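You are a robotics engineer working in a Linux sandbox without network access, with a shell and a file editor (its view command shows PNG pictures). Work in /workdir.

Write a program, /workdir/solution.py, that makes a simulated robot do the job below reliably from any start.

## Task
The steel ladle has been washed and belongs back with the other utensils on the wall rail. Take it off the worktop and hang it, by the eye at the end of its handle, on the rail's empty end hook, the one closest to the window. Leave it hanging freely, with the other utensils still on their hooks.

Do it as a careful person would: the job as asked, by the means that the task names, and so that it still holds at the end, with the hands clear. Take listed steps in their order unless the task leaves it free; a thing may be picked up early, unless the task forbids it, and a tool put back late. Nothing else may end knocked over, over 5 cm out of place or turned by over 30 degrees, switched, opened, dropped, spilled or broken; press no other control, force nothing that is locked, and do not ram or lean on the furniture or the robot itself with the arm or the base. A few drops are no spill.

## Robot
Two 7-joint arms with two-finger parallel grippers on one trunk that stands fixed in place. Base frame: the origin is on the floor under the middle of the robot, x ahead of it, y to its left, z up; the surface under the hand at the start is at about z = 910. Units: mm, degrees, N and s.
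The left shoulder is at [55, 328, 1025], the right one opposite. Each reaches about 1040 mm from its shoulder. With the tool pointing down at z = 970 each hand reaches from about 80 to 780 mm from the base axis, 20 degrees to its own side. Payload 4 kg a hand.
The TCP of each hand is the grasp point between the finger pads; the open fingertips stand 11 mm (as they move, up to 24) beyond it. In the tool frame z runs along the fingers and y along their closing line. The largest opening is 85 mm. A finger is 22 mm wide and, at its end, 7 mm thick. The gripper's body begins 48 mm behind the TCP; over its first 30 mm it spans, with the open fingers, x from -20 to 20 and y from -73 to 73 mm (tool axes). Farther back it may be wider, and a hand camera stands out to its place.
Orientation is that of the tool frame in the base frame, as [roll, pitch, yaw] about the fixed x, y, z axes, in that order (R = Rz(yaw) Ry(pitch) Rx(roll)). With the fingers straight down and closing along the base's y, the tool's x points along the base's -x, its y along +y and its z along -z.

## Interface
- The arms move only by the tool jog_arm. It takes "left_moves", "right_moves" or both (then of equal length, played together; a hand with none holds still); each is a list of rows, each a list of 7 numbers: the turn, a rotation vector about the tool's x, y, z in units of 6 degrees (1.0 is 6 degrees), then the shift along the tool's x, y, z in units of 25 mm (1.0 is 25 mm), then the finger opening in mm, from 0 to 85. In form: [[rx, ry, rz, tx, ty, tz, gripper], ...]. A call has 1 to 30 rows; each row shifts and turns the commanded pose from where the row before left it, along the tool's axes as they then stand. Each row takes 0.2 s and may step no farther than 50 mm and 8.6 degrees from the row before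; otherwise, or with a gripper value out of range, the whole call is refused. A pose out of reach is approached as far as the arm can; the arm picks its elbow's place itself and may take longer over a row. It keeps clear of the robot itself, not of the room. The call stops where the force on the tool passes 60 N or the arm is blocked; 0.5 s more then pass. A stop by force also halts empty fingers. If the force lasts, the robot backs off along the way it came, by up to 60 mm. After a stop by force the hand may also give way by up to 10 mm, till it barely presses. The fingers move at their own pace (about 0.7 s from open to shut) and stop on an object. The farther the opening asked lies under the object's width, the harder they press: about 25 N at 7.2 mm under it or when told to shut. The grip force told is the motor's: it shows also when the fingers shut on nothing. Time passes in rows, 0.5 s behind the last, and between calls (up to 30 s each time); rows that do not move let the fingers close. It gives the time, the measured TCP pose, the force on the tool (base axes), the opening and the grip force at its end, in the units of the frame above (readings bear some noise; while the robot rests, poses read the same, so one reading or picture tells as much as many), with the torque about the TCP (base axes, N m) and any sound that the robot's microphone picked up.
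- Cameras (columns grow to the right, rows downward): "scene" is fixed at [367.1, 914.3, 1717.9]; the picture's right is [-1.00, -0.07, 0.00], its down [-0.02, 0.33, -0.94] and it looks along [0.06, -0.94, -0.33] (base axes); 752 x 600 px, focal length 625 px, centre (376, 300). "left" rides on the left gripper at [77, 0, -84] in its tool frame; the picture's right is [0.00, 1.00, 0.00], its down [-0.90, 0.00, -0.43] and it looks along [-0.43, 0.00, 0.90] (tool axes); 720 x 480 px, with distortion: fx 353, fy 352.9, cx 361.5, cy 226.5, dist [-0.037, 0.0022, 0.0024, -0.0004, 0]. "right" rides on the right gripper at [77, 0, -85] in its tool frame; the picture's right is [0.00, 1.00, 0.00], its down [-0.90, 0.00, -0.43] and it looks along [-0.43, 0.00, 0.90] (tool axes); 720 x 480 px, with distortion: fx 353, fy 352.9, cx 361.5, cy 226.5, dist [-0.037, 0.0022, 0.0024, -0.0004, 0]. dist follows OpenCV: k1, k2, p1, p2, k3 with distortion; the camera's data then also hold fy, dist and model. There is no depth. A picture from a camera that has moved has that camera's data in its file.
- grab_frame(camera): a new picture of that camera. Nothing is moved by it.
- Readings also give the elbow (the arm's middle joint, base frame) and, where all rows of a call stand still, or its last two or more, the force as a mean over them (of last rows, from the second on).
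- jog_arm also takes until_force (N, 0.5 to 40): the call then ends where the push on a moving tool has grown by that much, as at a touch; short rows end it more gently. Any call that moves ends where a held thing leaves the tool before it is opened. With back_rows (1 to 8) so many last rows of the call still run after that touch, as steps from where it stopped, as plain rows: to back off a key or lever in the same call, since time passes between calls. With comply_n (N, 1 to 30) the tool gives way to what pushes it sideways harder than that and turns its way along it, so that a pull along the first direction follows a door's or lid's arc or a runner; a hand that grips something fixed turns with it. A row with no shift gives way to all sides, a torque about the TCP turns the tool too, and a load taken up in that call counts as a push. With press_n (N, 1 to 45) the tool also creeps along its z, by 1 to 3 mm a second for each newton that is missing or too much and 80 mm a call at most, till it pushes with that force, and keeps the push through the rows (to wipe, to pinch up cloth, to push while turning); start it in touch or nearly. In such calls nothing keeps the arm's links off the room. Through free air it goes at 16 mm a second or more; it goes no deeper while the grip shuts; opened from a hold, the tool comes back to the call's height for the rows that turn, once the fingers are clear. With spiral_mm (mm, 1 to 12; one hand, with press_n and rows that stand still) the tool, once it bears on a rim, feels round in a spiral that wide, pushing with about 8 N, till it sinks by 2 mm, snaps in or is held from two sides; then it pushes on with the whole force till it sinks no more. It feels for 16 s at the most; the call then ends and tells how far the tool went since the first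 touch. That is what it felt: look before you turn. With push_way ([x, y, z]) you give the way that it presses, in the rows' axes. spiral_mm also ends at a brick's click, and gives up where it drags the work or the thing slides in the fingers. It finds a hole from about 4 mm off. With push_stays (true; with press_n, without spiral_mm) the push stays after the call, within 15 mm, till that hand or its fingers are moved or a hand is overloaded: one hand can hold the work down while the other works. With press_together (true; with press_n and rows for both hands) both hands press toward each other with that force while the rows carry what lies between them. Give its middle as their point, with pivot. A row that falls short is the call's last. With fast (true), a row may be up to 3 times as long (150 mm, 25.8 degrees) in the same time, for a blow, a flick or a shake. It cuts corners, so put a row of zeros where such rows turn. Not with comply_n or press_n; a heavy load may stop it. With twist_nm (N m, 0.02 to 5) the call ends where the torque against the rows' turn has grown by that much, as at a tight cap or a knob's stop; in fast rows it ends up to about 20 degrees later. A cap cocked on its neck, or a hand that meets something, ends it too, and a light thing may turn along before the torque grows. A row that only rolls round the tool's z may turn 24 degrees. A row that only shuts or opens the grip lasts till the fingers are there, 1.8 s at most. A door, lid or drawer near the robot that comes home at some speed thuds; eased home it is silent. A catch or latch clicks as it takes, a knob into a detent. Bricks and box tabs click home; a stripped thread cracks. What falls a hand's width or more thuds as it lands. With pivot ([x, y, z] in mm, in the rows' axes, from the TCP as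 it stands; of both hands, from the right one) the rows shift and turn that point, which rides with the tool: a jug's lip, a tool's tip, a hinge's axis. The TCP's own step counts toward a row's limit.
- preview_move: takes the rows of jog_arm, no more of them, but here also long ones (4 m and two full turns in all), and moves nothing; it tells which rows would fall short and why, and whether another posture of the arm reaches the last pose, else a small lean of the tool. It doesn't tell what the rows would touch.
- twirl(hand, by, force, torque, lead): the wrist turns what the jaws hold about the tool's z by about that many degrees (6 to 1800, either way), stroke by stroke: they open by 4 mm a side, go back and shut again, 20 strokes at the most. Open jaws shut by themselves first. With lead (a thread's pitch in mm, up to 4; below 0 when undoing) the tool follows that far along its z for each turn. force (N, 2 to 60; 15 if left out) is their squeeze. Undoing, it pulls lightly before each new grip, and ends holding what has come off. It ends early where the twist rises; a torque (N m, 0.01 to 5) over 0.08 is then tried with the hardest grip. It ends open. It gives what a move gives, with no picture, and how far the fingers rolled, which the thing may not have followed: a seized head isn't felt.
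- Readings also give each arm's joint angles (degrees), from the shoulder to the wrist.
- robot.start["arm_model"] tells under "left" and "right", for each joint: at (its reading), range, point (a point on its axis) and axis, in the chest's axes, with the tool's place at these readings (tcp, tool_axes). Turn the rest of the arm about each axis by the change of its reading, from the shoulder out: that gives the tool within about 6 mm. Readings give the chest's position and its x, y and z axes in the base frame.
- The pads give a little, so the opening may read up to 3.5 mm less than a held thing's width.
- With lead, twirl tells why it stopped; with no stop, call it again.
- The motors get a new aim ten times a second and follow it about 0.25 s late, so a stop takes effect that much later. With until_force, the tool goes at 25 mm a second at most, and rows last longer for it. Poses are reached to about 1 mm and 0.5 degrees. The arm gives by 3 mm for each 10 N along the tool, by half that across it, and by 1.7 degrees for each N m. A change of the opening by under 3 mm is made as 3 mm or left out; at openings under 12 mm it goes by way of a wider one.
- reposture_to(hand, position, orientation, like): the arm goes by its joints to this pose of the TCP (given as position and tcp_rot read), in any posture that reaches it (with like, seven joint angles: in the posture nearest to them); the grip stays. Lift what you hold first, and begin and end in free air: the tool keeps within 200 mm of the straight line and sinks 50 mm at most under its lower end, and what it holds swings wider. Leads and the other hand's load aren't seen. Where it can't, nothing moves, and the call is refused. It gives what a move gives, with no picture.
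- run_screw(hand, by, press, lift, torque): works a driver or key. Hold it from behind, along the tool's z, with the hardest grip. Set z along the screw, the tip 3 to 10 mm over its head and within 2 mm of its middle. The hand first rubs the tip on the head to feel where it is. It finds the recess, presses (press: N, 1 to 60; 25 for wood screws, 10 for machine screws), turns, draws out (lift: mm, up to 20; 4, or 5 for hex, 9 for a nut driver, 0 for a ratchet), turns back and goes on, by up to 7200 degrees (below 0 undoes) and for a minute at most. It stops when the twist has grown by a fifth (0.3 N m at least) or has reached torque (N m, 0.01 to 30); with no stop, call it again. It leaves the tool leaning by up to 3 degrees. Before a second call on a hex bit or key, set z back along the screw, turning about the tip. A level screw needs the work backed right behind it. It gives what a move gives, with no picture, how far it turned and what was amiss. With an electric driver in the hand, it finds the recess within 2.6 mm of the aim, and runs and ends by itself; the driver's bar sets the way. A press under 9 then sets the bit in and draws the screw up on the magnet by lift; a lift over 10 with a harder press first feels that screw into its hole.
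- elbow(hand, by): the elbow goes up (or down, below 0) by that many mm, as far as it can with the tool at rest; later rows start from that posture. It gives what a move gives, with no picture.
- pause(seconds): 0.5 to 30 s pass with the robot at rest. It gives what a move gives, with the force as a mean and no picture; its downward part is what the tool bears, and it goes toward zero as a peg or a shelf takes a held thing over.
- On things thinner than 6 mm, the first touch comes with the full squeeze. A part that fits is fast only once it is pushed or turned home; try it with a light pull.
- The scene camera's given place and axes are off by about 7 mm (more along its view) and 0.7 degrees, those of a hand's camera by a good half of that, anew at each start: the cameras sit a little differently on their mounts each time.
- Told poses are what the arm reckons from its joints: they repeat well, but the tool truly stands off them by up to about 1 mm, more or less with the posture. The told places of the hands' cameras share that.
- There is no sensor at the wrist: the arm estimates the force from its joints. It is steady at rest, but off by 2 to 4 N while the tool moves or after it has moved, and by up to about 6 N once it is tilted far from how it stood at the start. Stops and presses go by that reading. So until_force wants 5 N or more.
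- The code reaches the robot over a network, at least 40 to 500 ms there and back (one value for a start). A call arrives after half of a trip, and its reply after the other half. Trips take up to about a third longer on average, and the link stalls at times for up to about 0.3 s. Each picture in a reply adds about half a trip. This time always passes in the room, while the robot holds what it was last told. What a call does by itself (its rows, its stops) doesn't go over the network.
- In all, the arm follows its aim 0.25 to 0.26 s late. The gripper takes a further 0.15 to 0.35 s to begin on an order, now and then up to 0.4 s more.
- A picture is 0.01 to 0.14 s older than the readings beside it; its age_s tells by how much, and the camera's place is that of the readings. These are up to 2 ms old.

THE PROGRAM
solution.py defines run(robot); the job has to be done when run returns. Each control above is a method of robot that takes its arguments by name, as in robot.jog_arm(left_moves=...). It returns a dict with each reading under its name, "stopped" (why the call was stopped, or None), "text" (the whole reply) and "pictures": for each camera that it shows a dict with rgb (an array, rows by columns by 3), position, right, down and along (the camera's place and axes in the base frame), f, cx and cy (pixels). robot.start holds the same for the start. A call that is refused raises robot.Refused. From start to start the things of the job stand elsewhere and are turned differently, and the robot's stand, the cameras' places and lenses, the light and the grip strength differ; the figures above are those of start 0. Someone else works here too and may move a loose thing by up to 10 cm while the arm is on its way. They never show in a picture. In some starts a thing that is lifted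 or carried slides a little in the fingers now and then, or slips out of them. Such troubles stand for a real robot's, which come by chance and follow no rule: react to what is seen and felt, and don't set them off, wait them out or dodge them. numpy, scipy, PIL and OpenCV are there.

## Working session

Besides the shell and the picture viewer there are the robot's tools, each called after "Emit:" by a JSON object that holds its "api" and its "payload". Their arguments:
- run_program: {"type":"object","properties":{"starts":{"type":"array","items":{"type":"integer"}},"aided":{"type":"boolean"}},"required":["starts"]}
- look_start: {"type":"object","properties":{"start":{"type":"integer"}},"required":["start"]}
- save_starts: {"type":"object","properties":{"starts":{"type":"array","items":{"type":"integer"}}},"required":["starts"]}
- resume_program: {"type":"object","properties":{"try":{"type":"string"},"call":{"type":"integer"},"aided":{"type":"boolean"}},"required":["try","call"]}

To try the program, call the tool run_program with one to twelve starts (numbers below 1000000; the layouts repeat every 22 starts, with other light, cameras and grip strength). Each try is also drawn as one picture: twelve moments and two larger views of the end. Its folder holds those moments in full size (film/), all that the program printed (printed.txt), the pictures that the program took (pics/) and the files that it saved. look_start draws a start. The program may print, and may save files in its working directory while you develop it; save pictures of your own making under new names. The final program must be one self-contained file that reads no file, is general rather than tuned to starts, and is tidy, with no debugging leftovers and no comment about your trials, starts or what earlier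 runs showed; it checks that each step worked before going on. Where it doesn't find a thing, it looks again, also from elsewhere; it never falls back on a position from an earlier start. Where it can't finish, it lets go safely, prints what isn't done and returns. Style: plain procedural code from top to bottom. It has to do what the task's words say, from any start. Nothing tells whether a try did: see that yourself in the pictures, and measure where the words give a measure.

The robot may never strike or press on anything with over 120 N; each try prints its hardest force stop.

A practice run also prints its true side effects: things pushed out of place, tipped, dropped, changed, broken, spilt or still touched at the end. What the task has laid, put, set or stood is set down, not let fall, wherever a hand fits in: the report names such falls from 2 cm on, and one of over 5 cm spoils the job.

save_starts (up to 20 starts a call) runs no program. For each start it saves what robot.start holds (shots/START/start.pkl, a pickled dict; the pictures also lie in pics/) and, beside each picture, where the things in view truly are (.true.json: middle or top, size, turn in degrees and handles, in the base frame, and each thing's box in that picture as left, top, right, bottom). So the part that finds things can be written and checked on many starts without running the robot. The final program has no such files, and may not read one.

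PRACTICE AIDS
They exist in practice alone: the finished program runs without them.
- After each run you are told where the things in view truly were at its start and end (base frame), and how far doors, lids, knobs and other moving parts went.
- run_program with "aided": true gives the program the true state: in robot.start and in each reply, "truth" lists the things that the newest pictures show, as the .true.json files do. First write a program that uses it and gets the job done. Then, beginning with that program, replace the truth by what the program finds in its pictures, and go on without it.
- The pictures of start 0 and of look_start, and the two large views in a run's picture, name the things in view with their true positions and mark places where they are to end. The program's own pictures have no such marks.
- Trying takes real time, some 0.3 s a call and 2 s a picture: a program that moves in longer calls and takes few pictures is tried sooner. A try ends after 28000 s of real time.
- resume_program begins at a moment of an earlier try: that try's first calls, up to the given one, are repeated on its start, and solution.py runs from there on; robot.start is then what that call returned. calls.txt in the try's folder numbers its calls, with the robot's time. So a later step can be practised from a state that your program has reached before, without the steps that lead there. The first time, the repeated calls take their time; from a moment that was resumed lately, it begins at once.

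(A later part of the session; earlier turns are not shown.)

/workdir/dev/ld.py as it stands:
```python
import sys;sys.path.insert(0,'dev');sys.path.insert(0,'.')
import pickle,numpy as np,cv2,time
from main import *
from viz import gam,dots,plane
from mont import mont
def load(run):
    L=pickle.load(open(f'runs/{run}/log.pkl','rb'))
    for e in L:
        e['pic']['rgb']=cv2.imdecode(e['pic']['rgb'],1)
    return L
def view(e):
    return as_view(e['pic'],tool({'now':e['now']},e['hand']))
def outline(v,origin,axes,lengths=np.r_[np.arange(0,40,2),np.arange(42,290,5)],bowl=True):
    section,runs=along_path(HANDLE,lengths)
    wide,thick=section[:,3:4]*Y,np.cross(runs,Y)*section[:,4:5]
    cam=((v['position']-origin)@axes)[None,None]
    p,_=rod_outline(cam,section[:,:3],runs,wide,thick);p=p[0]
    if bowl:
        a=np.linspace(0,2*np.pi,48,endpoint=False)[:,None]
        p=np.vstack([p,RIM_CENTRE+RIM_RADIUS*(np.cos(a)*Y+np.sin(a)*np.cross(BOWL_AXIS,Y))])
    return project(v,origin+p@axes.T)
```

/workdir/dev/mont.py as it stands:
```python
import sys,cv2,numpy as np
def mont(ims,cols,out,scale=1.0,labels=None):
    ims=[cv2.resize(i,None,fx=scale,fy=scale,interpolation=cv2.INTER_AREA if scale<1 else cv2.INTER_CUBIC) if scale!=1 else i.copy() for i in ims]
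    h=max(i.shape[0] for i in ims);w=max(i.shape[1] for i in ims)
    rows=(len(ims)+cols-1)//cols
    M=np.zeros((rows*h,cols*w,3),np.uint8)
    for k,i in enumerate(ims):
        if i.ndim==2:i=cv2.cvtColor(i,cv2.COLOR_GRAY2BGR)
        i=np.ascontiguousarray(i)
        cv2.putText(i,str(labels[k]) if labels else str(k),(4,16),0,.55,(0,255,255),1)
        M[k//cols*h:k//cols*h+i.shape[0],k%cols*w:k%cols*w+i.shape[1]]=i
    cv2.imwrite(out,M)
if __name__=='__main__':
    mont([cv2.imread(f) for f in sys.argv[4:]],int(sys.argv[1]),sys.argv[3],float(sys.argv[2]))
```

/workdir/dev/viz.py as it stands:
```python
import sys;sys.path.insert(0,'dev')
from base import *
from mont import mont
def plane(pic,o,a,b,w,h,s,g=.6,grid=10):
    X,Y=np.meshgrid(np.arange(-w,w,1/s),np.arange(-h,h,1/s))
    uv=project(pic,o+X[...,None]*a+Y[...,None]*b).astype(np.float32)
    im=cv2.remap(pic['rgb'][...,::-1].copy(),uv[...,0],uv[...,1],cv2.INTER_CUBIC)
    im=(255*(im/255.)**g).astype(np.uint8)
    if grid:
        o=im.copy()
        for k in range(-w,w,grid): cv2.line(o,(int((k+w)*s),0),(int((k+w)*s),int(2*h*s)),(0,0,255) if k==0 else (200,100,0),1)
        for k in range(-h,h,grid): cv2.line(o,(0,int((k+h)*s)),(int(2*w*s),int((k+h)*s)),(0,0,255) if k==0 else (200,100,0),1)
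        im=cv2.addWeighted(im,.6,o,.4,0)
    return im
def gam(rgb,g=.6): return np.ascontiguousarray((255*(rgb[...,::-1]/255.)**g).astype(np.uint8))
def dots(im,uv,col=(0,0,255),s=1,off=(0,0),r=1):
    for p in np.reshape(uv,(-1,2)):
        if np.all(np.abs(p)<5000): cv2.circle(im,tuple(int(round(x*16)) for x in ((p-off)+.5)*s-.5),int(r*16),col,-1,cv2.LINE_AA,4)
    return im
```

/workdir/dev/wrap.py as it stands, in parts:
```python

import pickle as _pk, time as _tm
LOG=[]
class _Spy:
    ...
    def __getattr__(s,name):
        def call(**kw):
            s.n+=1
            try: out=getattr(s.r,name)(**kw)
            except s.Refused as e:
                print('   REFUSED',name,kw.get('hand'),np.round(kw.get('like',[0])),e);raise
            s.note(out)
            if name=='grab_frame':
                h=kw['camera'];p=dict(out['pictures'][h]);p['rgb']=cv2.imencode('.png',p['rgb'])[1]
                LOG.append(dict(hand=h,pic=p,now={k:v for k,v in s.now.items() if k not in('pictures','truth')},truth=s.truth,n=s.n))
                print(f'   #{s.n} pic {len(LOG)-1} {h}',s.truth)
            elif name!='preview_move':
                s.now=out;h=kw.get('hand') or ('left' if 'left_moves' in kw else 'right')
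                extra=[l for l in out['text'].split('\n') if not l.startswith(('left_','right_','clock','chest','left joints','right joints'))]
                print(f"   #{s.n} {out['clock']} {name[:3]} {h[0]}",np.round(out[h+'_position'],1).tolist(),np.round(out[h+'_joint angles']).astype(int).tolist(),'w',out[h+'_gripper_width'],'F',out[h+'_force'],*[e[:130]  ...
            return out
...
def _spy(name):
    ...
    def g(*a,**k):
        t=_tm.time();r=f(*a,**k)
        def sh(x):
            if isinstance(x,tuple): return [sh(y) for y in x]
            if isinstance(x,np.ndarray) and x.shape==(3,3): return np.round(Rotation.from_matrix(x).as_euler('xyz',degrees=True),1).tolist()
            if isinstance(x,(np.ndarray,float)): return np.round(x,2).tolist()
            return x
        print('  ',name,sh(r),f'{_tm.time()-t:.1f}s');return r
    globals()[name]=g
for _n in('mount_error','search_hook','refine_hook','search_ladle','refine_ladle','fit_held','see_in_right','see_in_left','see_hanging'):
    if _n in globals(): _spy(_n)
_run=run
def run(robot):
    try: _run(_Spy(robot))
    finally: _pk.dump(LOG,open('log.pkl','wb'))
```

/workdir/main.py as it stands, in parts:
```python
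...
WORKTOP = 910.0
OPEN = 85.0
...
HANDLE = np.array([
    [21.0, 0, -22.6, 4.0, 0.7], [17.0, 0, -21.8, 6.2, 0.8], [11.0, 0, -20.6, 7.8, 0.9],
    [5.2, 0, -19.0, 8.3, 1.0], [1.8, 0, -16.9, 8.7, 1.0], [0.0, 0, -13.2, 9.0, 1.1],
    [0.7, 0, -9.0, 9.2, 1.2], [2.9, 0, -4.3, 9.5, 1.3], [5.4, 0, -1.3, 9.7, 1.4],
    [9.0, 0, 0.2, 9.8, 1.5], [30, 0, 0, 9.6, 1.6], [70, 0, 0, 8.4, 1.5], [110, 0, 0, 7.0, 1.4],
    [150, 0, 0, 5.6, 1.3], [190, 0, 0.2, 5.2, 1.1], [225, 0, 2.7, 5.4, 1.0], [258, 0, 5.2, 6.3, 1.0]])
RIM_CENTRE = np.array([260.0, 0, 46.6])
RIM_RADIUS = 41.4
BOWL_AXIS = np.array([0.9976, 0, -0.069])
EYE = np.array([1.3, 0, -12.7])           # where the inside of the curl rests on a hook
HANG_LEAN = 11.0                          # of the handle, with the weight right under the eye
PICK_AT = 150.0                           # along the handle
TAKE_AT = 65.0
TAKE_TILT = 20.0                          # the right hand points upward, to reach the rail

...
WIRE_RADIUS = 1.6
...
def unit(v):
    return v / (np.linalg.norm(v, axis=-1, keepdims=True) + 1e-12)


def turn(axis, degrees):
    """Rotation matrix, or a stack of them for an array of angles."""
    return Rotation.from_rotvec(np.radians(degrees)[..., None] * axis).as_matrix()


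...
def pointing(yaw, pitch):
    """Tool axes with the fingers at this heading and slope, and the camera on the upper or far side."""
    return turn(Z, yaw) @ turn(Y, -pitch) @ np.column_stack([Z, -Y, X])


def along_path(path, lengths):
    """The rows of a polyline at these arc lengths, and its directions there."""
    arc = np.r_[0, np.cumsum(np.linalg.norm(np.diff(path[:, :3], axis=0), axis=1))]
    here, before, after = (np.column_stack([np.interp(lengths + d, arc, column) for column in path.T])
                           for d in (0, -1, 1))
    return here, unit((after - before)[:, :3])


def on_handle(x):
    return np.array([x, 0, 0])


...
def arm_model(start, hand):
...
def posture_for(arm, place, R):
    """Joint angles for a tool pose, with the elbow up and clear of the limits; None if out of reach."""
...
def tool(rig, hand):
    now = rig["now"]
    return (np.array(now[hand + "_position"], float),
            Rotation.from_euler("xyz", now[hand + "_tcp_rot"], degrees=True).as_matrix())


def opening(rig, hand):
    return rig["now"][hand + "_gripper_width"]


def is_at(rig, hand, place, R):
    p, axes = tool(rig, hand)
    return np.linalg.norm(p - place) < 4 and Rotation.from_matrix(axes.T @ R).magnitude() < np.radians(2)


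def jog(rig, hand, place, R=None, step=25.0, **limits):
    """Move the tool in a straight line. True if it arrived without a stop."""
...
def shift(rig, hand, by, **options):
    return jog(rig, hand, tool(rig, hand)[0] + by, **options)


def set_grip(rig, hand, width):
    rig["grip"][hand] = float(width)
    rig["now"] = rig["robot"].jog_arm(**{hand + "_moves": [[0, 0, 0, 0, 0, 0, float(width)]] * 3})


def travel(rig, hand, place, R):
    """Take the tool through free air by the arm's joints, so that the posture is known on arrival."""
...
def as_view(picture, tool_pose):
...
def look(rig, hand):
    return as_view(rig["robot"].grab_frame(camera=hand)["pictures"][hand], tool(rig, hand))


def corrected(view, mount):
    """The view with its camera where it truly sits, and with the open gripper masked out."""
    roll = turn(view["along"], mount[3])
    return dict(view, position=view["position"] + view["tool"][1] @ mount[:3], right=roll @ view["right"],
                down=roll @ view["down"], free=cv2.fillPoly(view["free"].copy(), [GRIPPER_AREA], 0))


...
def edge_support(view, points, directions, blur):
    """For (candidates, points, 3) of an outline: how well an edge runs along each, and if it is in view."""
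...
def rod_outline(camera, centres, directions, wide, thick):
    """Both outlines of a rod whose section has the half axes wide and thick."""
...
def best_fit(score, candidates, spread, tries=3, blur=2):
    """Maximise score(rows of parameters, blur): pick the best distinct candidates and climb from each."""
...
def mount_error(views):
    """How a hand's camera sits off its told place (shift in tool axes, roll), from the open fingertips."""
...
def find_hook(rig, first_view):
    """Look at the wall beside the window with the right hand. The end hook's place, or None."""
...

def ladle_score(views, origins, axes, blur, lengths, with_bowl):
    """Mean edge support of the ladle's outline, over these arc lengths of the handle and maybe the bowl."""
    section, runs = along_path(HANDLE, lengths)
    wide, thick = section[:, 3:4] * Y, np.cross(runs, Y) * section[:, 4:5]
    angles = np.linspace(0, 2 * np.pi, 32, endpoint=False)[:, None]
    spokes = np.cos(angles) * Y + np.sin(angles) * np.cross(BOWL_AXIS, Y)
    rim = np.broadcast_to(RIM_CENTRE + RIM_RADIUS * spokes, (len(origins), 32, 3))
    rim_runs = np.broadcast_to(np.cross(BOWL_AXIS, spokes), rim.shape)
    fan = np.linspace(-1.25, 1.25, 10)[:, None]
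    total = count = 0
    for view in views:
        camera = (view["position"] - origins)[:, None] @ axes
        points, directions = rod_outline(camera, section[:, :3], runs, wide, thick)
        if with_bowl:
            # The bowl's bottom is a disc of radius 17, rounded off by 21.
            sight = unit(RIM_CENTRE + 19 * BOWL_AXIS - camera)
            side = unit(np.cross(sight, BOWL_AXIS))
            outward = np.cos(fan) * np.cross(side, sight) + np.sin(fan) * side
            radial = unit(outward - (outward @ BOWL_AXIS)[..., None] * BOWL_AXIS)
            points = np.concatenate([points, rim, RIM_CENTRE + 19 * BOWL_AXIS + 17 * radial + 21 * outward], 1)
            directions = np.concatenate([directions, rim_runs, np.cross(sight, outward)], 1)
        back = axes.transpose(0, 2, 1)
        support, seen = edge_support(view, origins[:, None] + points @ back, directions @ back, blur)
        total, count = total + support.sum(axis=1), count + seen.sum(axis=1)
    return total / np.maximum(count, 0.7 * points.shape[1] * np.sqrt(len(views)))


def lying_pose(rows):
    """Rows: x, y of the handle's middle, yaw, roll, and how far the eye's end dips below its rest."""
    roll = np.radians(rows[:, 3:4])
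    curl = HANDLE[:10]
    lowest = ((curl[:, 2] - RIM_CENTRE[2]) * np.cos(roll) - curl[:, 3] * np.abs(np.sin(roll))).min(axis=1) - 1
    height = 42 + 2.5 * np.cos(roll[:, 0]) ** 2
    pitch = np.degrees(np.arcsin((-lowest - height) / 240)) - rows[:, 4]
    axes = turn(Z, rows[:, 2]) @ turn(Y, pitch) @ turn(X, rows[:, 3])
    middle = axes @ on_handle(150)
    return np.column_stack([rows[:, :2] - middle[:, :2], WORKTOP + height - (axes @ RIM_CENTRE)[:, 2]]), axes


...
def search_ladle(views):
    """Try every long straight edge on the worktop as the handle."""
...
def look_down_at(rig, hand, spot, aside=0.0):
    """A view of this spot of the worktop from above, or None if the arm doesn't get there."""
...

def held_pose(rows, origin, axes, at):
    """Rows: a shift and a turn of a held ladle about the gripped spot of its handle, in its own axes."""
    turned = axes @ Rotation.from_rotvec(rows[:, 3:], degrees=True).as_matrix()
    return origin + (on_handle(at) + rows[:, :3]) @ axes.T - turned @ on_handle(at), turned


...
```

```bash
cd /workdir && python3 - <<'E'
s=open('main.py').read()
s=s.replace('''TAKE_AT = 65.0
''','''TAKE_AT = 75.0
''')
s=s.replace('''HANG_LEAN = 11.0  ''','''UPRIGHT = np.column_stack([-Z, -X, Y])    # its axes at the hook, with the bowl toward the window
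HANG_LEAN = 11.0  ''')
old=s[s.index('def ladle_score('):s.index('def lying_pose(')]
new='''def ladle_score(views, origins, axes, blur, lengths, with_bowl):
    """Edge support of the outline over these arc lengths of the handle, and maybe of the bowl as well."""
    section, runs = along_path(HANDLE, lengths)
    wide, thick = section[:, 3:4] * Y, np.cross(runs, Y) * section[:, 4:5]
    angles = np.linspace(0, 2 * np.pi, 32, endpoint=False)[:, None]
    spokes = np.cos(angles) * Y + np.sin(angles) * np.cross(BOWL_AXIS, Y)
    rim = np.broadcast_to(RIM_CENTRE + RIM_RADIUS * spokes, (len(origins), 32, 3))
    rim_runs = np.broadcast_to(np.cross(BOWL_AXIS, spokes), rim.shape)
    fan = np.linspace(-1.25, 1.25, 10)[:, None]
    total = count = 0
    for view in views:
        camera = (view["position"] - origins)[:, None] @ axes
        points, directions = rod_outline(camera, section[:, :3], runs, wide, thick)
        if with_bowl:
            # The bowl's bottom is a disc of radius 17, rounded off by 21.
            sight = unit(RIM_CENTRE + 19 * BOWL_AXIS - camera)
            side = unit(np.cross(sight, BOWL_AXIS))
            outward = np.cos(fan) * np.cross(side, sight) + np.sin(fan) * side
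            radial = unit(outward - (outward @ BOWL_AXIS)[..., None] * BOWL_AXIS)
            points = np.concatenate([points, rim, RIM_CENTRE + 19 * BOWL_AXIS + 17 * radial + 21 * outward], 1)
            directions = np.concatenate([directions, rim_runs, np.cross(sight, outward)], 1)
        back = axes.transpose(0, 2, 1)
        support, seen = edge_support(view, origins[:, None] + points @ back, directions @ back, blur)
        total, count = total + support, count + seen
    parts = [slice(2 * len(lengths))] + [slice(2 * len(lengths), None)] * with_bowl
    means = [total[:, part].mean(axis=1) / np.maximum(count[:, part].mean(axis=1), 0.7 * np.sqrt(len(views)))
             for part in parts]
    return (np.mean(means, axis=0) + np.min(means, axis=0)) / 2


'''
s=s.replace(old,new)
s=s[:s.index('def held_pose(')]
s+='''def find_ladle(rig):
    """Survey the worktop. The ladle's lying pose, or None."""
    best, most = None, 0.22
    for spot in ([370, -60], [370, -230], [350, 150], [540, -120], [540, 150]):
        view = look_down_at(rig, "left", spot)
        lie, quality = (None, 0.0) if view is None else search_ladle([view])
        if quality > most:
            best, most = lie, quality
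        if most > 0.36:
            break
    return best


def fit_held(views, origin, axes, at, give, lengths, with_bowl=False):
    """Fit a ladle near a known pose. It may shift and turn, in its own axes, about a spot of the handle.

    give holds how far it may be expected to stray in each of these six ways."""
    def pose(rows):
        turned = axes @ Rotation.from_rotvec(rows[:, 3:], degrees=True).as_matrix()
        return origin + (on_handle(at) + rows[:, :3]) @ axes.T - turned @ on_handle(at), turned

    def score(rows, blur):
        return ladle_score(views, *pose(rows), blur, lengths, with_bowl) - 0.01 * ((rows / give) ** 2).sum(axis=1)

    candidates = np.random.default_rng(0).standard_normal((8000, 6)) * give
    row, quality = best_fit(score, candidates, np.minimum(give, 2.0), tries=5)
    origins, turned = pose(row[None])
    return origins[0], turned[0], quality


# ---------------------------------------------------------------- handling the ladle

def hold(rig, hand, origin, axes):
    """Note where the ladle sits in this hand."""
    p, R = tool(rig, hand)
    rig["held"][hand] = (R.T @ (origin - p), R.T @ axes)


def held_pose(rig, hand):
    (p, R), (origin, axes) = tool(rig, hand), rig["held"][hand]
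    return p + R @ origin, R @ axes


def park(rig, hand):
    place, R = {"left": ([380, 330, 1200], pointing(0, -75)), "right": ([560, -450, 1480], pointing(0, 10))}[hand]
    if not is_at(rig, hand, np.array(place), R):
        travel(rig, hand, np.array(place), R)


def over(lie, height):
    """The tool's pose over the middle of a lying ladle's handle, with the camera toward the eye."""
    return np.r_[lie[:2], WORKTOP + height], pointing(lie[2] + 180, -90)


def pinch(rig, hand, lie):
    """Take the lying ladle by the middle of its handle and lift it. Its roll as it lay, or None."""
    for _ in range(3):
        if not travel(rig, hand, *over(lie, 125)):
            return None
        expected = lie
        lie, quality = search_ladle([corrected(look(rig, hand), rig["mount"][hand])])
        if quality < 0.22:
            return None
        if np.linalg.norm(lie[:2] - expected[:2]) < 15 and abs((lie[2] - expected[2] + 180) % 360 - 180) < 10:
            break
    origin, axes = (stack[0] for stack in lying_pose(lie[None]))
    middle = origin + axes @ on_handle(PICK_AT)
    askew = (lie[3] + 45) % 90 - 45 if abs(lie[3]) > 60 else lie[3]
    lean = np.clip(askew, -25, 25) * (abs(askew) > 12)
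    R = turn(turn(Z, lie[2]) @ X, lean) @ over(lie, 0)[1]
    rig["grip"][hand] = 32.0
    if not jog(rig, hand, middle - 85 * R[:, 2], R):
        return None
    # The fingertips feel for the worktop. A touch higher up means that they have landed on something.
    clear = jog(rig, hand, middle - 26 * R[:, 2], step=5, until_force=8)
    if clear and not jog(rig, hand, middle - 5 * R[:, 2], step=1.2, until_force=6):
        clear = tool(rig, hand)[0][2] < WORKTOP + 27 + 0.35 * abs(lean)
        shift(rig, hand, -2.8 * R[:, 2])
    if clear:
        set_grip(rig, hand, 0)
        clear = opening(rig, hand) < 17 and (opening(rig, hand) > 8 or abs(lie[3]) > 12)
    if clear:
        hold(rig, hand, origin, axes)
    else:
        set_grip(rig, hand, 40)
    return lie[3] if shift(rig, hand, Z * 110, step=15) and clear else None


def lay_down(rig, hand):
    """Put what the hand holds on the middle of the worktop, as nearly face up as the grip allows."""
    origin, axes = held_pose(rig, hand)
    yaw = 90 if (axes[1, 0] - tool(rig, hand)[1][1, 2] * abs(axes[2, 0])) > 0 else -90
    rolls = sorted(np.arange(-180.0, 180, 5), key=abs)
    choices = turn(Z, yaw) @ turn(Y, 6) @ turn(X, rolls) @ rig["held"][hand][1].T
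    R = choices[np.argmax(choices[:, 2, 2] < max(-0.82, choices[:, 2, 2].min() + 0.01))]
    middle = R @ (rig["held"][hand][0] + rig["held"][hand][1] @ on_handle(PICK_AT))
    place = np.array([400 - middle[0], -40 - middle[1], WORKTOP + 170])
    if travel(rig, hand, place, R) and jog(rig, hand, place - Z * 125, step=5, until_force=8):
        jog(rig, hand, place - Z * 155, step=1.2, until_force=6)
    shift(rig, hand, Z * 2.5)
    set_grip(rig, hand, 36)
    shift(rig, hand, -110 * tool(rig, hand)[1][:, 2])


def clear_hands(rig):
    """Lay down what is still held, open both hands and take them out of the way."""
    for hand in ("right", "left"):
        if rig["held"].get(hand):
            lay_down(rig, hand)
        rig["held"][hand] = None
        set_grip(rig, hand, OPEN)
        park(rig, hand)


def see_in_right(rig, give, other_views=()):
    """Measure where the ladle sits in the right hand. False if its eye isn't to be seen there."""
    view = corrected(look(rig, "right"), rig["mount"]["right"])
    origin, axes, quality = fit_held([view, *other_views], *held_pose(rig, "right"), TAKE_AT, give, np.arange(1, 80, 2.0))
    if quality > 0.2:
        hold(rig, "right", origin, axes)
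    return quality > 0.2


def hand_over(rig):
    """Stand the ladle up in the left hand and pass it to the right one. True if that has it."""
    for place, pitch in (([430, 50, 1140], -90), ([510, 45, 1200], -50), ([570, 35, 1230], 0)):
        if not travel(rig, "left", np.array(place), pointing(-42, pitch)) or opening(rig, "left") < 5:
            return False
    origin, axes = held_pose(rig, "left")
    views = []
    for yaw in (68, 48):
        R = pointing(yaw, TAKE_TILT)
        if travel(rig, "right", origin + axes @ on_handle(TAKE_AT) - 115 * R[:, 2], R):
            views.append(corrected(look(rig, "right"), rig["mount"]["right"]))
    if not views:
        return False
    lengths = np.r_[np.arange(2, 40, 3.0), np.arange(42, 150, 6)]
    origin, axes, quality = fit_held(views, origin, axes, PICK_AT, np.array([10, 2, 3, 5, 10, 3.0]), lengths)
    if quality < 0.2:
        return False
    hold(rig, "left", origin, axes)
    R = axes @ UPRIGHT.T @ pointing(0, TAKE_TILT)
    place = origin + axes @ on_handle(TAKE_AT) - 5 * R[:, 2]
    rig["grip"]["right"] = 45.0
    taken = jog(rig, "right", place - 50 * R[:, 2], R) and jog(rig, "right", place, step=5, until_force=8)
    if taken:
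        set_grip(rig, "right", 0)
        hold(rig, "right", origin, axes)
        taken = opening(rig, "right") < 6 and see_in_right(rig, np.array([3, 2, 1.5, 2, 2, 2.0]))
    if not taken:
        rig["held"]["right"] = None
        set_grip(rig, "right", 45)
        shift(rig, "right", -100 * R[:, 2])
        return False
    set_grip(rig, "left", 50)
    rig["held"]["left"] = None
    away = -tool(rig, "left")[1][:, 2]
    shift(rig, "left", away * 50)
    rig["grip"]["left"] = OPEN
    shift(rig, "left", away * 30 + Z * 120)
    side_view = corrected(look(rig, "left"), rig["mount"]["left"])
    taken = see_in_right(rig, np.array([8, 4, 1.5, 2, 2, 4.0]), [side_view])
    park(rig, "left")
    return taken


def eye_at(rig, place):
    """The right tool's pose that has the ladle's eye at this place, leaning as it would hang."""
    origin, axes = rig["held"]["right"]
    R = turn(X, -HANG_LEAN) @ UPRIGHT @ axes.T
    return place - R @ (origin + axes @ EYE), R


def hang(rig, hook):
    """Lower the eye over the hook's tip into its U and let go. True if it was left resting there."""
    rest = hook + Z * (WIRE_RADIUS + 0.5)
    entry = rest + [1.5, 3, 26]
    if not (travel(rig, "right", np.array([620, -260, 1380]), pointing(15, TAKE_TILT))
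            and travel(rig, "right", *eye_at(rig, entry - X * 90))):
        return False
    for _ in range(3):
        if not see_in_right(rig, np.array([8, 2, 1, 1, 1, 2.0])):
            break
        jog(rig, "right", *eye_at(rig, entry - X * 45))
        look(rig, "right")
        if jog(rig, "right", *eye_at(rig, entry), step=4, until_force=6):
            look(rig, "right")
            jog(rig, "right", *eye_at(rig, rest + [0.5, -1, -10]), step=1.2, until_force=5)
            origin, axes = held_pose(rig, "right")
            print("   eye", np.round(origin + axes @ EYE - rest, 1))
            look(rig, "right")
            if rig["now"]["stopped"] and -7 < (origin + axes @ EYE - rest)[2] < 5:
                shift(rig, "right", Z * 1.0)
                set_grip(rig, "right", 50)
                look(rig, "right")
                rig["held"]["right"] = None
                shift(rig, "right", -X * 70, step=10)
                return True
            jog(rig, "right", *eye_at(rig, entry), step=5)
        jog(rig, "right", *eye_at(rig, entry - X * 90))
    return False


def is_hanging(rig, hook):
    set_grip(rig, "right", OPEN)
    views = []
    for offset in ([-110, 0, -110], [-110, 90, -110]):
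        if travel(rig, "right", hook + offset, pointing(0, TAKE_TILT)):
            views.append(corrected(look(rig, "right"), rig["mount"]["right"]))
    axes = turn(X, -HANG_LEAN) @ UPRIGHT
    lengths = np.r_[np.arange(2, 40, 3.0), np.arange(42, 200, 6)]
    quality = fit_held(views, hook + Z * 2 - axes @ EYE, axes, 0, np.array([2, 3, 3, 6, 3, 3.0]), lengths)[2]
    return quality > 0.2


def run(robot):
    hands = ("left", "right")
    rig = {"robot": robot, "now": robot.start, "grip": dict.fromkeys(hands, OPEN), "held": {}, "mount": {},
           "arms": {hand: arm_model(robot.start, hand) for hand in hands}}
    first = {hand: as_view(robot.start["pictures"][hand], tool(rig, hand)) for hand in hands}
    rig["mount"]["left"] = mount_error([first["left"]])
    hook = find_hook(rig, first["right"])
    park(rig, "right")
    if hook is None:
        print("Not done: the end hook wasn't found, so the ladle was left where it lay.")
        return
    for _ in range(3):
        lie = find_ladle(rig)
        if lie is None:
            break
        hand = "right" if posture_for(rig["arms"]["left"], *over(lie, 130)) is None else "left"
        if hand == "right":
            park(rig, "left")
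        roll = pinch(rig, hand, lie)
        if roll is not None and hand == "left" and abs(roll) < 20:
            if hand_over(rig) and hang(rig, hook) and is_hanging(rig, hook):
                park(rig, "right")
                print("Done: the ladle hangs on the end hook.")
                return
        clear_hands(rig)
    print("Not done: the ladle doesn't hang on the end hook.")
'''
open('main.py','w').write(s)
w=open('dev/wrap.py').read()
w=w.replace("'see_in_right','see_in_left','see_hanging'","'see_in_right','pinch','hand_over','hang','is_hanging','lay_down'")
# log to a file; keep stdout short
w=w.replace("import pickle as _pk, time as _tm\n","import pickle as _pk, time as _tm, builtins as _bi\n_F=open('trace.txt','w')\ndef _pr(*a): _bi.print(*a,file=_F,flush=True)\n").replace("print('   REFUSED'","_pr('   REFUSED'").replace("print(f'   #","_pr(f'   #").replace('print(f"   #','_pr(f"   #')
w=w.replace("print('  ',name,sh(r),f'{_tm.time()-t:.1f}s');return r","_pr('  ',name,sh(r),f'{_tm.time()-t:.1f}s');return r")
w=w.replace("def run(robot):\n    try","def print(*a): _pr(*a);_bi.print(*a)\ndef run(robot):\n    try")
w=w.replace("truth=s.truth,n=s.n))","truth=s.truth,n=s.n,held=dict(_RIG[0]['held']) if _RIG else None,mount=dict(_RIG[0]['mount']) if _RIG else None))")
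w=w.replace("_run=run\n","_RIG=[]\n_look=look\ndef look(rig,hand):\n    _RIG[:]=[rig];return _look(rig,hand)\n_run=run\n")
open('dev/wrap.py','w').write(w)
E
cat > dev/t4.py <<'E'
from ld import *
for run in('009_start13','009_start16','009_start6','009_start7'):
    L=load(run);st=[e for e in L if e['hand']=='left']
    m=mount_error([view(e) for e in st[:3]])
    for e in st[:6]:
        t=time.time();lie,q=search_ladle([corrected(view(e),m)])
        print(run,e['truth'],np.round(lie,1),round(q,2),round(time.time()-t,1))
E
python3 dev/t4.py; cat main.py dev/wrap.py > solution.py
```

```text
009_start13 {'centre': [422.0, -215.0, 954.0], 'yaw': -174.0, 'tilt': 0} [ 467.5  499.5 -179.9  -54.     1.4] 0.44 0.6
009_start13 {'centre': [422.0, -215.0, 954.0], 'yaw': -174.0, 'tilt': 0} [ 421.7 -210.2  188.1    2.2    0.6] 0.32 0.6
009_start13 {'centre': [422.0, -215.0, 954.0], 'yaw': -174.0, 'tilt': 0} [ 4.224e+02 -2.134e+02  1.867e+02  4.000e-01  6.000e-01] 0.43 0.6
009_start13 {'centre': [422.0, -215.0, 954.0], 'yaw': -174.0, 'tilt': 0} [ 423.7 -213.5  185.6   -2.4   -0.6] 0.47 0.6
009_start13 {'centre': [422.0, -215.0, 954.0], 'yaw': -174.0, 'tilt': 0} [ 1.600e+02 -4.502e+02 -4.000e-01  3.060e+01 -1.000e-01] 0.46 0.6
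009_start13 {'centre': [422.0, -215.0, 954.0], 'yaw': -174.0, 'tilt': 0} [ 424.2 -216.9 -173.3    3.5   -0.8] 0.58 0.6
009_start16 {'centre': [405.0, 9.0, 954.0], 'yaw': -95.0, 'tilt': 0} [402.   12.2 263.1  -3.8   0. ] 0.34 0.6
009_start16 {'centre': [405.0, 9.0, 954.0], 'yaw': -95.0, 'tilt': 0} [402.6  12.1 -94.6  -1.7  -0.5] 0.51 0.6
009_start16 {'centre': [405.0, 9.0, 954.0], 'yaw': -95.0, 'tilt': 0} [ 1.159e+02 -4.476e+02  3.587e+02  1.700e+01 -4.000e-01] 0.34 0.6
009_start16 {'centre': [405.0, 9.0, 954.0], 'yaw': -95.0, 'tilt': 0} [4.042e+02 1.320e+01 2.650e+02 1.000e-01 8.000e-01] 0.53 0.6
009_start16 {'centre': [405.0, 9.0, 954.0], 'yaw': -95.0, 'tilt': 0} [ 4.046e+02  1.120e+01  2.639e+02 -2.000e+00 -1.000e-01] 0.48 0.6
009_start16 {'centre': [405.0, 9.0, 954.0], 'yaw': -95.0, 'tilt': 0} [407.4   7.1 263.4   0.5   1.4] 0.53 0.5
009_start6 {'centre': [286.0, 12.0, 949.0], 'yaw': -19.0, 'tilt': 3} [287.1  12.3 340.   -0.    2.2] 0.55 0.6
009_start6 {'centre': [286.0, 12.0, 949.0], 'yaw': -19.0, 'tilt': 3} [287.9  11.4 340.6   0.9   3.2] 0.55 0.6
009_start6 {'centre': [286.0, 12.0, 949.0], 'yaw': -19.0, 'tilt': 3} [ 7.370e+01 -4.516e+02  3.000e-01  2.320e+01 -4.000e-01] 0.27 0.6
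009_start6 {'centre': [286.0, 12.0, 949.0], 'yaw': -19.0, 'tilt': 3} [2.871e+02 1.400e+01 3.391e+02 1.000e-01 1.600e+00] 0.46 0.6
009_start6 {'centre': [286.0, 12.0, 949.0], 'yaw': -19.0, 'tilt': 3} [288.   11.9 -19.2   3.1   2.5] 0.62 0.6
009_start6 {'centre': [286.0, 12.0, 949.0], 'yaw': -19.0, 'tilt': 3} [285.6  15.  -20.7  -0.7   0.3] 0.46 0.5
009_start7 {'centre': [317.0, -284.0, 954.0], 'yaw': 56.0, 'tilt': 0} [419.1 444.7   1.8 -29.5   0.5] 0.21 0.6
009_start7 {'centre': [317.0, -284.0, 954.0], 'yaw': 56.0, 'tilt': 0} [ 333.6 -251.1   56.5   24.1    1.1] 0.34 0.6
009_start7 {'centre': [317.0, -284.0, 954.0], 'yaw': 56.0, 'tilt': 0} [ 3.191e+02 -2.841e+02  5.620e+01  1.000e-01  1.600e+00] 0.43 0.6
009_start7 {'centre': [317.0, -284.0, 954.0], 'yaw': 56.0, 'tilt': 0} [ 316.2 -283.2   56.7    4.5    0.8] 0.49 0.6
009_start7 {'centre': [317.0, -284.0, 954.0], 'yaw': 56.0, 'tilt': 0} [ 3.172e+02 -2.826e+02  5.650e+01  3.000e+00  3.000e-01] 0.52 0.6
```

Emit:
{"api": "run_program", "payload": {"starts": [5,16], "aided": true}}

```text
start 5: the program ran to its end; ended at 275 s after 124 calls; force stops 0; side effects: none; picture: runs/010_start5/film.png
truly, at the start (base frame, mm): ladle middle [301.0, 27.0, 954.0], turned 76.0 degrees; left utensil rail hook top [792.0, -430.0, 1555.0], turned -90.0 degrees; dishwasher tablet middle [530.0, -191.0, 917.0], turned 90.0 degrees; greasy plate middle [600.0, 300.0, 920.0], turned 90.0 degrees; dishwasher tablet middle [530.0, -131.0, 917.0], turned 115.0 degrees; dishwasher tablet middle [530.0, -71.0, 917.0], turned 140.0 degrees
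truly, at the end (base frame, mm): ladle middle [493.0, -27.0, 946.0], turned -95.0 degrees; left utensil rail hook top [792.0, -430.0, 1555.0], turned -90.0 degrees; whisk middle [793.0, -537.0, 1412.0], turned 92.0 degrees; greasy plate middle [600.0, 300.0, 920.0], turned 90.0 degrees; slotted spoon middle [792.0, -730.0, 1397.0], turned 173.0 degrees
truly, parts that move: kitchen window handle turns from 0 (shut) to 90 (open) degrees: 0 at the start, 0 to 0 on the way, 0 at the end; tap spout turns from 0 (shut) to 60 (open) degrees: 0 at the start, 0 to 0 on the way, 0 at the end
solution.py:743: UserWarning: Gimbal lock detected. Setting third angle to zero since it is not possible to uniquely determine all angles.
  t=_tm.time();r=f(*a,**k)
   eye [1.1 1.5 5.4]
   eye [ 0.5  1.7 21. ]
   eye [ 0.2  1.8 22.3]
Not done: the ladle doesn't hang on the end hook.

start 16: the program ran to its end; ended at 311 s after 131 calls; force stops 0; side effects: none; picture: runs/010_start16/film.png
truly, at the start (base frame, mm): ladle middle [405.0, 9.0, 954.0], turned -95.0 degrees; left utensil rail hook top [842.0, -430.0, 1555.0], turned -90.0 degrees; dishwasher tablet middle [580.0, -191.0, 917.0], turned 90.0 degrees; greasy plate middle [650.0, 300.0, 920.0], turned 90.0 degrees; dishwasher tablet middle [580.0, -71.0, 917.0], turned 140.0 degrees
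truly, at the end (base frame, mm): ladle middle [410.0, -46.0, 950.0], turned -92.0 degrees; left utensil rail hook top [842.0, -430.0, 1555.0], turned -90.0 degrees; whisk middle [843.0, -537.0, 1412.0], turned 92.0 degrees; greasy plate middle [650.0, 300.0, 920.0], turned 90.0 degrees; slotted spoon middle [842.0, -730.0, 1397.0], turned 173.0 degrees
truly, parts that move: top kitchen sink unit drawer slides from 0 (shut) to 475 (open) mm: 0 at the start, 0 to 0 on the way, 0 at the end; second kitchen sink unit drawer slides from 0 (shut) to 475 (open) mm: 0 at the start, 0 to 0 on the way, 0 at the end; kitchen window handle turns from 0 (shut) to 90 (open) degrees: 0 at the start, 0 to 0 on the way, 0 at the end; tap spout turns from 0 (shut) to 60 (open) degrees: 0 at the start, 0 to 0 on the way, 0 at the end
solution.py:743: UserWarning: Gimbal lock detected. Setting third angle to zero since it is not possible to uniquely determine all angles.
  t=_tm.time();r=f(*a,**k)
   eye [ 2.4  2.6 20.1]
   eye [ 1.   1.8 18.6]
   eye [ 1.3  1.6 17. ]
Not done: the ladle doesn't hang on the end hook.
```

```bash
cd /workdir && cut -c1-210 runs/010_start5/trace.txt | sed -n 20,140p
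```

```text
   refine_hook [[793.07, -429.24, 1552.93], 0.57] 0.2s
   #17 31.5 rep r [559.7, -449.9, 1479.6] [-29, -12, 2, 104, 68, -33, -70] w 85.1 F [0.6, -0.5, 0.0]
   #18 35.1 rep l [382.0, 243.0, 1180.8] [-52, -8, -55, 86, -9, 87, -106] w 85.1 F [1.8, 2.1, 0.8]
   #19 38.7 rep l [380.2, 134.1, 1197.2] [-9, -2, -35, 83, -5, 83, -52] w 85.1 F [1.1, 0.4, 0.8]
   #20 42.4 rep l [330.0, -10.8, 1185.4] [43, 4, -10, 79, 1, 79, -2] w 85.1 F [0.2, -0.2, 0.1]
   #21 pic 6 left {'centre': [301.0, 27.0, 954.0], 'yaw': 76.0, 'tilt': 0}
   search_ladle [[298.63, 25.35, 76.18, 0.5, 0.03], 0.45] 0.6s
   #22 47.0 rep l [298.8, 25.0, 1034.5] [50, 12, -2, 95, 0, 73, 52] w 85.1 F [1.0, 0.2, 0.5]
   #23 pic 7 left {'centre': [301.0, 27.0, 954.0], 'yaw': 76.0, 'tilt': 0}
   search_ladle [[297.82, 27.23, 77.44, 5.33, 1.55], 0.56] 0.6s
   #24 49.7 jog l [297.1, 27.4, 1002.4] [50, 13, -2, 100, 0, 67, 51] w 32.0 F [-0.6, 1.1, 0.5]
   #25 52.8 jog l [299.0, 27.5, 943.5] [50, 17, -2, 106, 1, 56, 50] w 32.0 F [0.3, 0.4, 1.0]
   #26 56.0 jog l [298.2, 27.5, 933.4] [50, 18, -2, 108, 1, 55, 50] w 32.0 F [1.1, 1.5, 1.8] stopped in row 12 (left hand): the force on the tool changed by as much as was asked; the commanded pose now lies on 
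   #27 57.0 jog l [298.1, 27.3, 936.7] [50, 18, -2, 107, 1, 55, 50] w 32.0 F [0.1, 1.2, -1.2]
   #28 58.8 jog l [298.1, 27.4, 936.3] [50, 18, -2, 107, 1, 55, 50] w 13.7 F [0.5, 1.0, -1.3]
   #29 61.3 jog l [297.9, 27.9, 1046.3] [49, 11, -3, 94, 0, 75, 50] w 13.7 F [0.3, -0.6, 0.0]
   pinch 5.33 74.9s
   #30 64.6 rep l [429.9, 50.1, 1140.4] [38, 21, 2, 63, 0, 96, 6] w 13.7 F [0.2, 2.0, -1.2]
   #31 67.9 rep l [510.5, 45.0, 1200.1] [28, 3, 2, 88, -14, 51, 21] w 13.7 F [-0.2, 1.9, 0.5]
   #32 71.3 rep l [636.0, 103.7, 1203.5] [26, 6, 5, 106, 2, 1, 6] w 13.7 F [2.0, 1.3, 1.4]
   #33 75.2 rep l [570.5, 34.9, 1229.8] [12, 9, -6, 124, 34, -47, -24] w 13.7 F [0.0, 1.3, 1.9]
   #34 79.2 rep r [540.1, -74.2, 1265.4] [-4, 25, -3, 117, 63, -93, -36] w 85.1 F [-0.5, -1.7, 1.3]
   #35 pic 8 right {'centre': [561.0, 44.0, 1221.0], 'yaw': -42.0, 'tilt': 105}
   #36 82.1 rep r [508.2, -54.3, 1265.2] [10, 14, -4, 136, 33, -85, -16] w 85.1 F [0.0, 0.0, 1.5]
   #37 pic 9 right {'centre': [561.0, 44.0, 1221.0], 'yaw': -42.0, 'tilt': 105}
   fit_held [[545.12, 64.7, 1370.93], [179.3, 67.4, -45.8], 0.51] 0.3s
   #38 84.5 jog r [533.7, 2.6, 1284.7] [16, 16, -3, 125, 34, -75, 3] w 45.2 F [-1.4, 1.0, 0.0]
   #39 87.3 jog r [562.5, 40.2, 1300.4] [19, 18, -4, 117, 31, -68, 2] w 45.2 F [-0.6, -0.9, -0.1]
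   #40 89.4 jog r [562.1, 39.7, 1300.4] [19, 18, -4, 117, 31, -68, 2] w 4.0 F [-0.2, -1.0, 0.2]
   #41 pic 10 right {'centre': [561.0, 44.0, 1220.0], 'yaw': -42.0, 'tilt': 106}
   fit_held [[545.62, 64.88, 1371.1], [176.1, 67.6, -48.1], 0.74] 0.2s
   see_in_right True 2.9s
   #42 92.1 jog l [570.2, 34.8, 1229.9] [12, 9, -6, 124, 35, -47, -24] w 50.0 F [1.5, -0.1, 2.9]
   #43 93.5 jog l [532.5, 68.7, 1230.5] [8, 3, -4, 130, 40, -51, -28] w 50.0 F [-0.9, 1.3, 2.2]
   #44 95.3 jog l [510.2, 88.9, 1350.1] [12, -11, 3, 117, 67, -36, -62] w 84.8 F [0.0, 0.5, 2.7]
   #45 pic 11 left {'centre': [561.0, 45.0, 1220.0], 'yaw': -41.0, 'tilt': 105}
   #46 pic 12 right {'centre': [561.0, 45.0, 1220.0], 'yaw': -41.0, 'tilt': 105}
   fit_held [[541.88, 59.48, 1368.53], [-176.2, 67.7, -39.1], 0.53] 0.4s
   see_in_right True 3.5s
   #47 100.6 rep l [580.6, 362.2, 1302.8] [7, -10, 2, 103, 35, 25, -32] w 84.8 F [0.0, 0.5, 4.0]
   #48 104.6 rep l [380.1, 330.1, 1200.1] [3, -10, 2, 89, 1, 86, 0] w 84.8 F [-0.8, -0.4, -0.4]
   hand_over True 218.2s
   #49 107.3 rep r [620.7, -258.9, 1380.0] [3, 2, 4, 121, 19, -55, -17] w 3.6 F [-0.8, -1.0, -0.6]
   #50 109.7 rep r [702.2, -427.8, 1507.5] [-14, 7, 4, 88, 40, -30, -31] w 3.6 F [-0.1, 0.0, 0.2]
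   #51 pic 13 right {'centre': [704.0, -408.0, 1430.0], 'yaw': -104.0, 'tilt': 94}
   fit_held [[708.95, -412.57, 1581.52], [169.0, 78.5, -100.5], 0.46] 0.2s
   see_in_right True 2.0s
   #52 112.3 jog r [744.9, -428.8, 1505.8] [-15, 13, 0, 83, 33, -30, -23] w 3.6 F [0.1, 0.2, 1.1]
   #53 pic 14 right {'centre': [749.0, -409.0, 1428.0], 'yaw': -78.0, 'tilt': 94}
   #54 115.9 jog r [791.5, -428.1, 1504.8] [-14, 19, 0, 75, 31, -28, -22] w 3.6 F [-0.7, -0.4, -0.5]
   #55 pic 15 right {'centre': [796.0, -408.0, 1428.0], 'yaw': -72.0, 'tilt': 94}
   #56 120.8 jog r [790.3, -429.6, 1485.0] [-13, 19, 1, 78, 29, -31, -19] w 4.0 F [1.8, -0.7, 0.6] stopped in row 19 (right hand): the force on the tool changed by as much as was asked; the commanded pose now l
   eye [1.1 1.5 5.4]
   #57 pic 16 right {'centre': [794.0, -410.0, 1408.0], 'yaw': -77.0, 'tilt': 94}
   #58 123.8 jog r [790.1, -428.9, 1505.2] [-14, 19, -1, 75, 32, -27, -23] w 3.6 F [-0.5, 1.4, -0.1]
   #59 125.5 jog r [700.7, -427.7, 1506.1] [-17, 7, 0, 90, 34, -33, -24] w 3.6 F [1.1, -1.9, -1.0]
   #60 pic 17 right {'centre': [705.0, -408.0, 1428.0], 'yaw': -79.0, 'tilt': 94}
   fit_held [[707.91, -413.32, 1580.81], [168.1, 79.1, -101.9], 0.44] 0.2s
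   see_in_right True 2.5s
   #61 128.1 jog r [744.4, -428.5, 1506.2] [-16, 14, 0, 84, 30, -34, -19] w 3.6 F [0.5, 0.3, -1.0]
   #62 pic 18 right {'centre': [752.0, -409.0, 1429.0], 'yaw': -56.0, 'tilt': 95}
   #63 131.9 jog r [790.5, -428.4, 1504.5] [-14, 20, 0, 76, 28, -32, -18] w 3.6 F [0.8, 0.0, -0.2]
   #64 pic 19 right {'centre': [798.0, -409.0, 1427.0], 'yaw': -54.0, 'tilt': 95}
   #65 134.5 jog r [789.9, -429.7, 1500.0] [-14, 20, 0, 77, 28, -33, -18] w 3.6 F [0.4, -0.5, 3.2] stopped in row 7 (right hand): the force on the tool changed by as much as was asked; the commanded pose now li
   eye [ 0.5  1.7 21. ]
   #66 pic 20 right {'centre': [797.0, -411.0, 1423.0], 'yaw': -54.0, 'tilt': 95}
   #67 136.0 jog r [790.4, -427.2, 1505.3] [-14, 20, 0, 76, 29, -31, -19] w 3.6 F [0.2, 0.3, -0.4]
   #68 138.3 jog r [701.4, -428.3, 1504.5] [-18, 8, -1, 91, 32, -36, -22] w 3.6 F [0.8, 0.9, 0.3]
   #69 pic 21 right {'centre': [708.0, -409.0, 1427.0], 'yaw': -59.0, 'tilt': 95}
   fit_held [[707.35, -413.59, 1580.7], [174.0, 79.3, -95.7], 0.49] 0.2s
   see_in_right True 2.2s
   #70 140.2 jog r [745.3, -429.3, 1503.6] [-16, 14, 0, 84, 28, -36, -18] w 3.6 F [-1.2, 1.6, 0.5]
   #71 pic 22 right {'centre': [753.0, -411.0, 1426.0], 'yaw': -52.0, 'tilt': 95}
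   #72 143.8 jog r [789.6, -428.6, 1504.3] [-15, 20, -1, 76, 29, -33, -18] w 3.6 F [-0.3, -0.6, -0.2]
   #73 pic 23 right {'centre': [798.0, -410.0, 1426.0], 'yaw': -52.0, 'tilt': 95}
   #74 146.4 jog r [788.8, -430.0, 1500.0] [-15, 20, -1, 77, 29, -34, -18] w 3.6 F [-0.2, -0.7, 2.5] stopped in row 7 (right hand): the force on the tool changed by as much as was asked; the commanded pose now 
   eye [ 0.2  1.8 22.3]
   #75 pic 24 right {'centre': [797.0, -412.0, 1423.0], 'yaw': -52.0, 'tilt': 95}
   #76 148.5 jog r [789.5, -428.4, 1503.7] [-14, 20, -1, 76, 28, -33, -17] w 3.6 F [0.4, -1.6, 0.4]
   #77 150.9 jog r [700.6, -428.6, 1503.2] [-18, 8, -1, 92, 30, -38, -19] w 3.6 F [1.8, 0.3, -0.6]
   hang False 227.5s
   #78 154.9 rep r [743.2, -267.0, 1195.7] [2, 16, -3, 86, -1, 21, 24] w 4.0 F [0.8, 0.8, -1.5]
   #79 159.9 rep r [402.7, 31.3, 1079.6] [23, 25, -6, 79, -32, 80, 67] w 3.6 F [-1.0, -1.2, -1.7]
   #80 165.7 jog r [402.8, 32.3, 955.1] [23, 31, -6, 92, -34, 64, 77] w 4.0 F [-2.6, 0.4, 0.7]
   #81 170.2 jog r [402.0, 31.7, 937.0] [23, 33, -6, 93, -34, 61, 78] w 4.0 F [-1.5, -0.6, 1.5] stopped in row 18 (right hand): the force on the tool changed by as much as was asked; the commanded pose now lies
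   #82 171.1 jog r [402.2, 31.8, 939.5] [22, 33, -6, 93, -35, 62, 79] w 3.6 F [-1.4, -1.3, -0.2]
   #83 173.1 jog r [402.0, 32.3, 940.5] [22, 32, -6, 93, -35, 61, 79] w 36.0 F [-1.8, 0.2, 1.9]
   #84 174.8 jog r [432.7, -20.9, 1031.4] [16, 27, -5, 83, -31, 78, 76] w 36.0 F [-1.9, -0.6, -0.1]
   lay_down None 120.4s
   #85 177.0 jog r [433.1, -20.8, 1031.1] [16, 27, -5, 83, -31, 78, 76] w 85.1 F [-2.1, -0.6, 0.2]
   #86 180.4 rep r [646.2, -302.7, 1101.8] [0, 14, -4, 90, 2, 40, 28] w 85.1 F [-0.4, 1.7, -0.1]
   #87 183.8 rep r [663.3, -491.5, 1343.0] [-8, 1, 6, 97, 28, 3, -15] w 85.1 F [1.8, 0.5, 1.4]
   #88 187.4 rep r [560.2, -449.9, 1479.8] [-29, -12, 2, 104, 69, -33, -71] w 85.1 F [0.1, -0.7, 1.1]
   #89 188.9 jog l [380.3, 330.3, 1199.9] [3, -10, 2, 89, 1, 86, 0] w 84.8 F [0.0, 1.7, 0.9]
   #90 192.2 rep l [330.0, -10.8, 1185.8] [49, 4, -3, 80, 1, 79, -1] w 84.8 F [1.0, 0.7, 1.0]
   #91 pic 25 left {'centre': [376.0, -44.0, 945.0], 'yaw': -90.0, 'tilt': 52}
   search_ladle [[400.42, -42.7, 274.69, 52.65, -0.05], 0.44] 0.6s
   #92 197.8 rep l [369.2, -32.0, 1115.5] [50, 16, 1, 76, -1, 80, -71] w 84.8 F [-0.8, -1.2, 1.6]
   #93 202.2 rep l [400.7, -42.4, 1035.2] [50, 27, 4, 72, -2, 80, -140] w 84.8 F [-0.7, -1.4, 0.0]
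   #94 pic 26 left {'centre': [376.0, -44.0, 945.0], 'yaw': -90.0, 'tilt': 52}
   search_ladle [[403.88, -39.67, 274.68, 53.65, 0.49], 0.54] 0.7s
   #95 205.1 jog l [368.1, -43.0, 1003.3] [72, 20, 10, 97, 24, 57, -170] w 32.4 F [0.2, 1.2, 1.8]
   #96 208.5 jog l [392.3, -40.0, 949.5] [70, 24, 11, 100, 25, 48, -170] w 32.4 F [-2.1, 0.3, 2.9]
   #97 212.0 jog l [396.9, -40.2, 939.9] [75, 26, 19, 101, 20, 45, -166] w 32.4 F [-1.4, -0.3, 2.8] stopped in row 13 (left hand): the force on the tool changed by as much as was asked; the commanded pose now l
   #98 213.0 jog l [395.7, -40.3, 942.4] [75, 26, 19, 101, 20, 45, -166] w 32.4 F [-0.2, -0.4, 1.4]
   #99 214.7 jog l [395.6, -40.3, 942.5] [75, 26, 19, 101, 20, 45, -166] w 12.8 F [-0.4, -0.4, 1.7]
   #100 217.1 jog l [396.0, -40.8, 1053.3] [75, 19, 18, 88, 18, 63, -160] w 3.6 F [-0.5, 0.2, 1.1]
   pinch 53.65 91.5s
   #101 218.5 jog r [560.2, -449.9, 1479.8] [-29, -12, 2, 104, 69, -33, -71] w 85.1 F [-0.1, -1.1, 0.9]
   #102 219.5 jog l [396.1, -40.5, 1055.2] [75, 19, 18, 88, 18, 64, -159] w 3.6 F [0.6, 0.2, 2.0]
   #103 221.2 jog l [396.1, -40.5, 1055.5] [75, 19, 18, 88, 18, 64, -159] w 36.0 F [0.8, 0.4, 3.2]
   #104 223.0 jog l [349.6, -44.6, 1155.2] [80, 14, 17, 76, 19, 82, -160] w 36.0 F [0.3, 0.4, 0.2]
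   lay_down None 21.6s
   #105 225.2 jog l [349.4, -44.7, 1155.2] [80, 14, 17, 75, 19, 82, -160] w 85.1 F [0.3, 0.5, 0.4]
   #106 228.8 rep l [414.8, 98.7, 1169.6] [56, 6, 14, 80, 12, 83, -106] w 85.1 F [-0.4, -2.9, 2.3]
   #107 232.5 rep l [417.8, 230.7, 1185.6] [43, -2, 21, 85, 7, 85, -54] w 85.1 F [1.0, 0.1, 0.4]
   #108 236.2 rep l [379.7, 329.9, 1200.5] [0, -9, 0, 88, 0, 86, 0] w 85.1 F [-0.8, -2.4, 0.2]
   #109 239.6 rep l [329.3, -10.7, 1185.7] [47, 4, -5, 80, 1, 79, -1] w 85.1 F [0.5, 2.0, 2.9]
   #110 pic 27 left {'centre': [493.0, -27.0, 946.0], 'yaw': -95.0, 'tilt': 56}
   search_ladle [[460.94, -23.02, -99.23, -56.39, -0.78], 0.32] 0.6s
   #111 242.8 rep l [338.2, -175.2, 1185.0] [59, 25, -4, 52, 2, 85, -1] w 85.1 F [-2.1, 1.3, 2.5]
```

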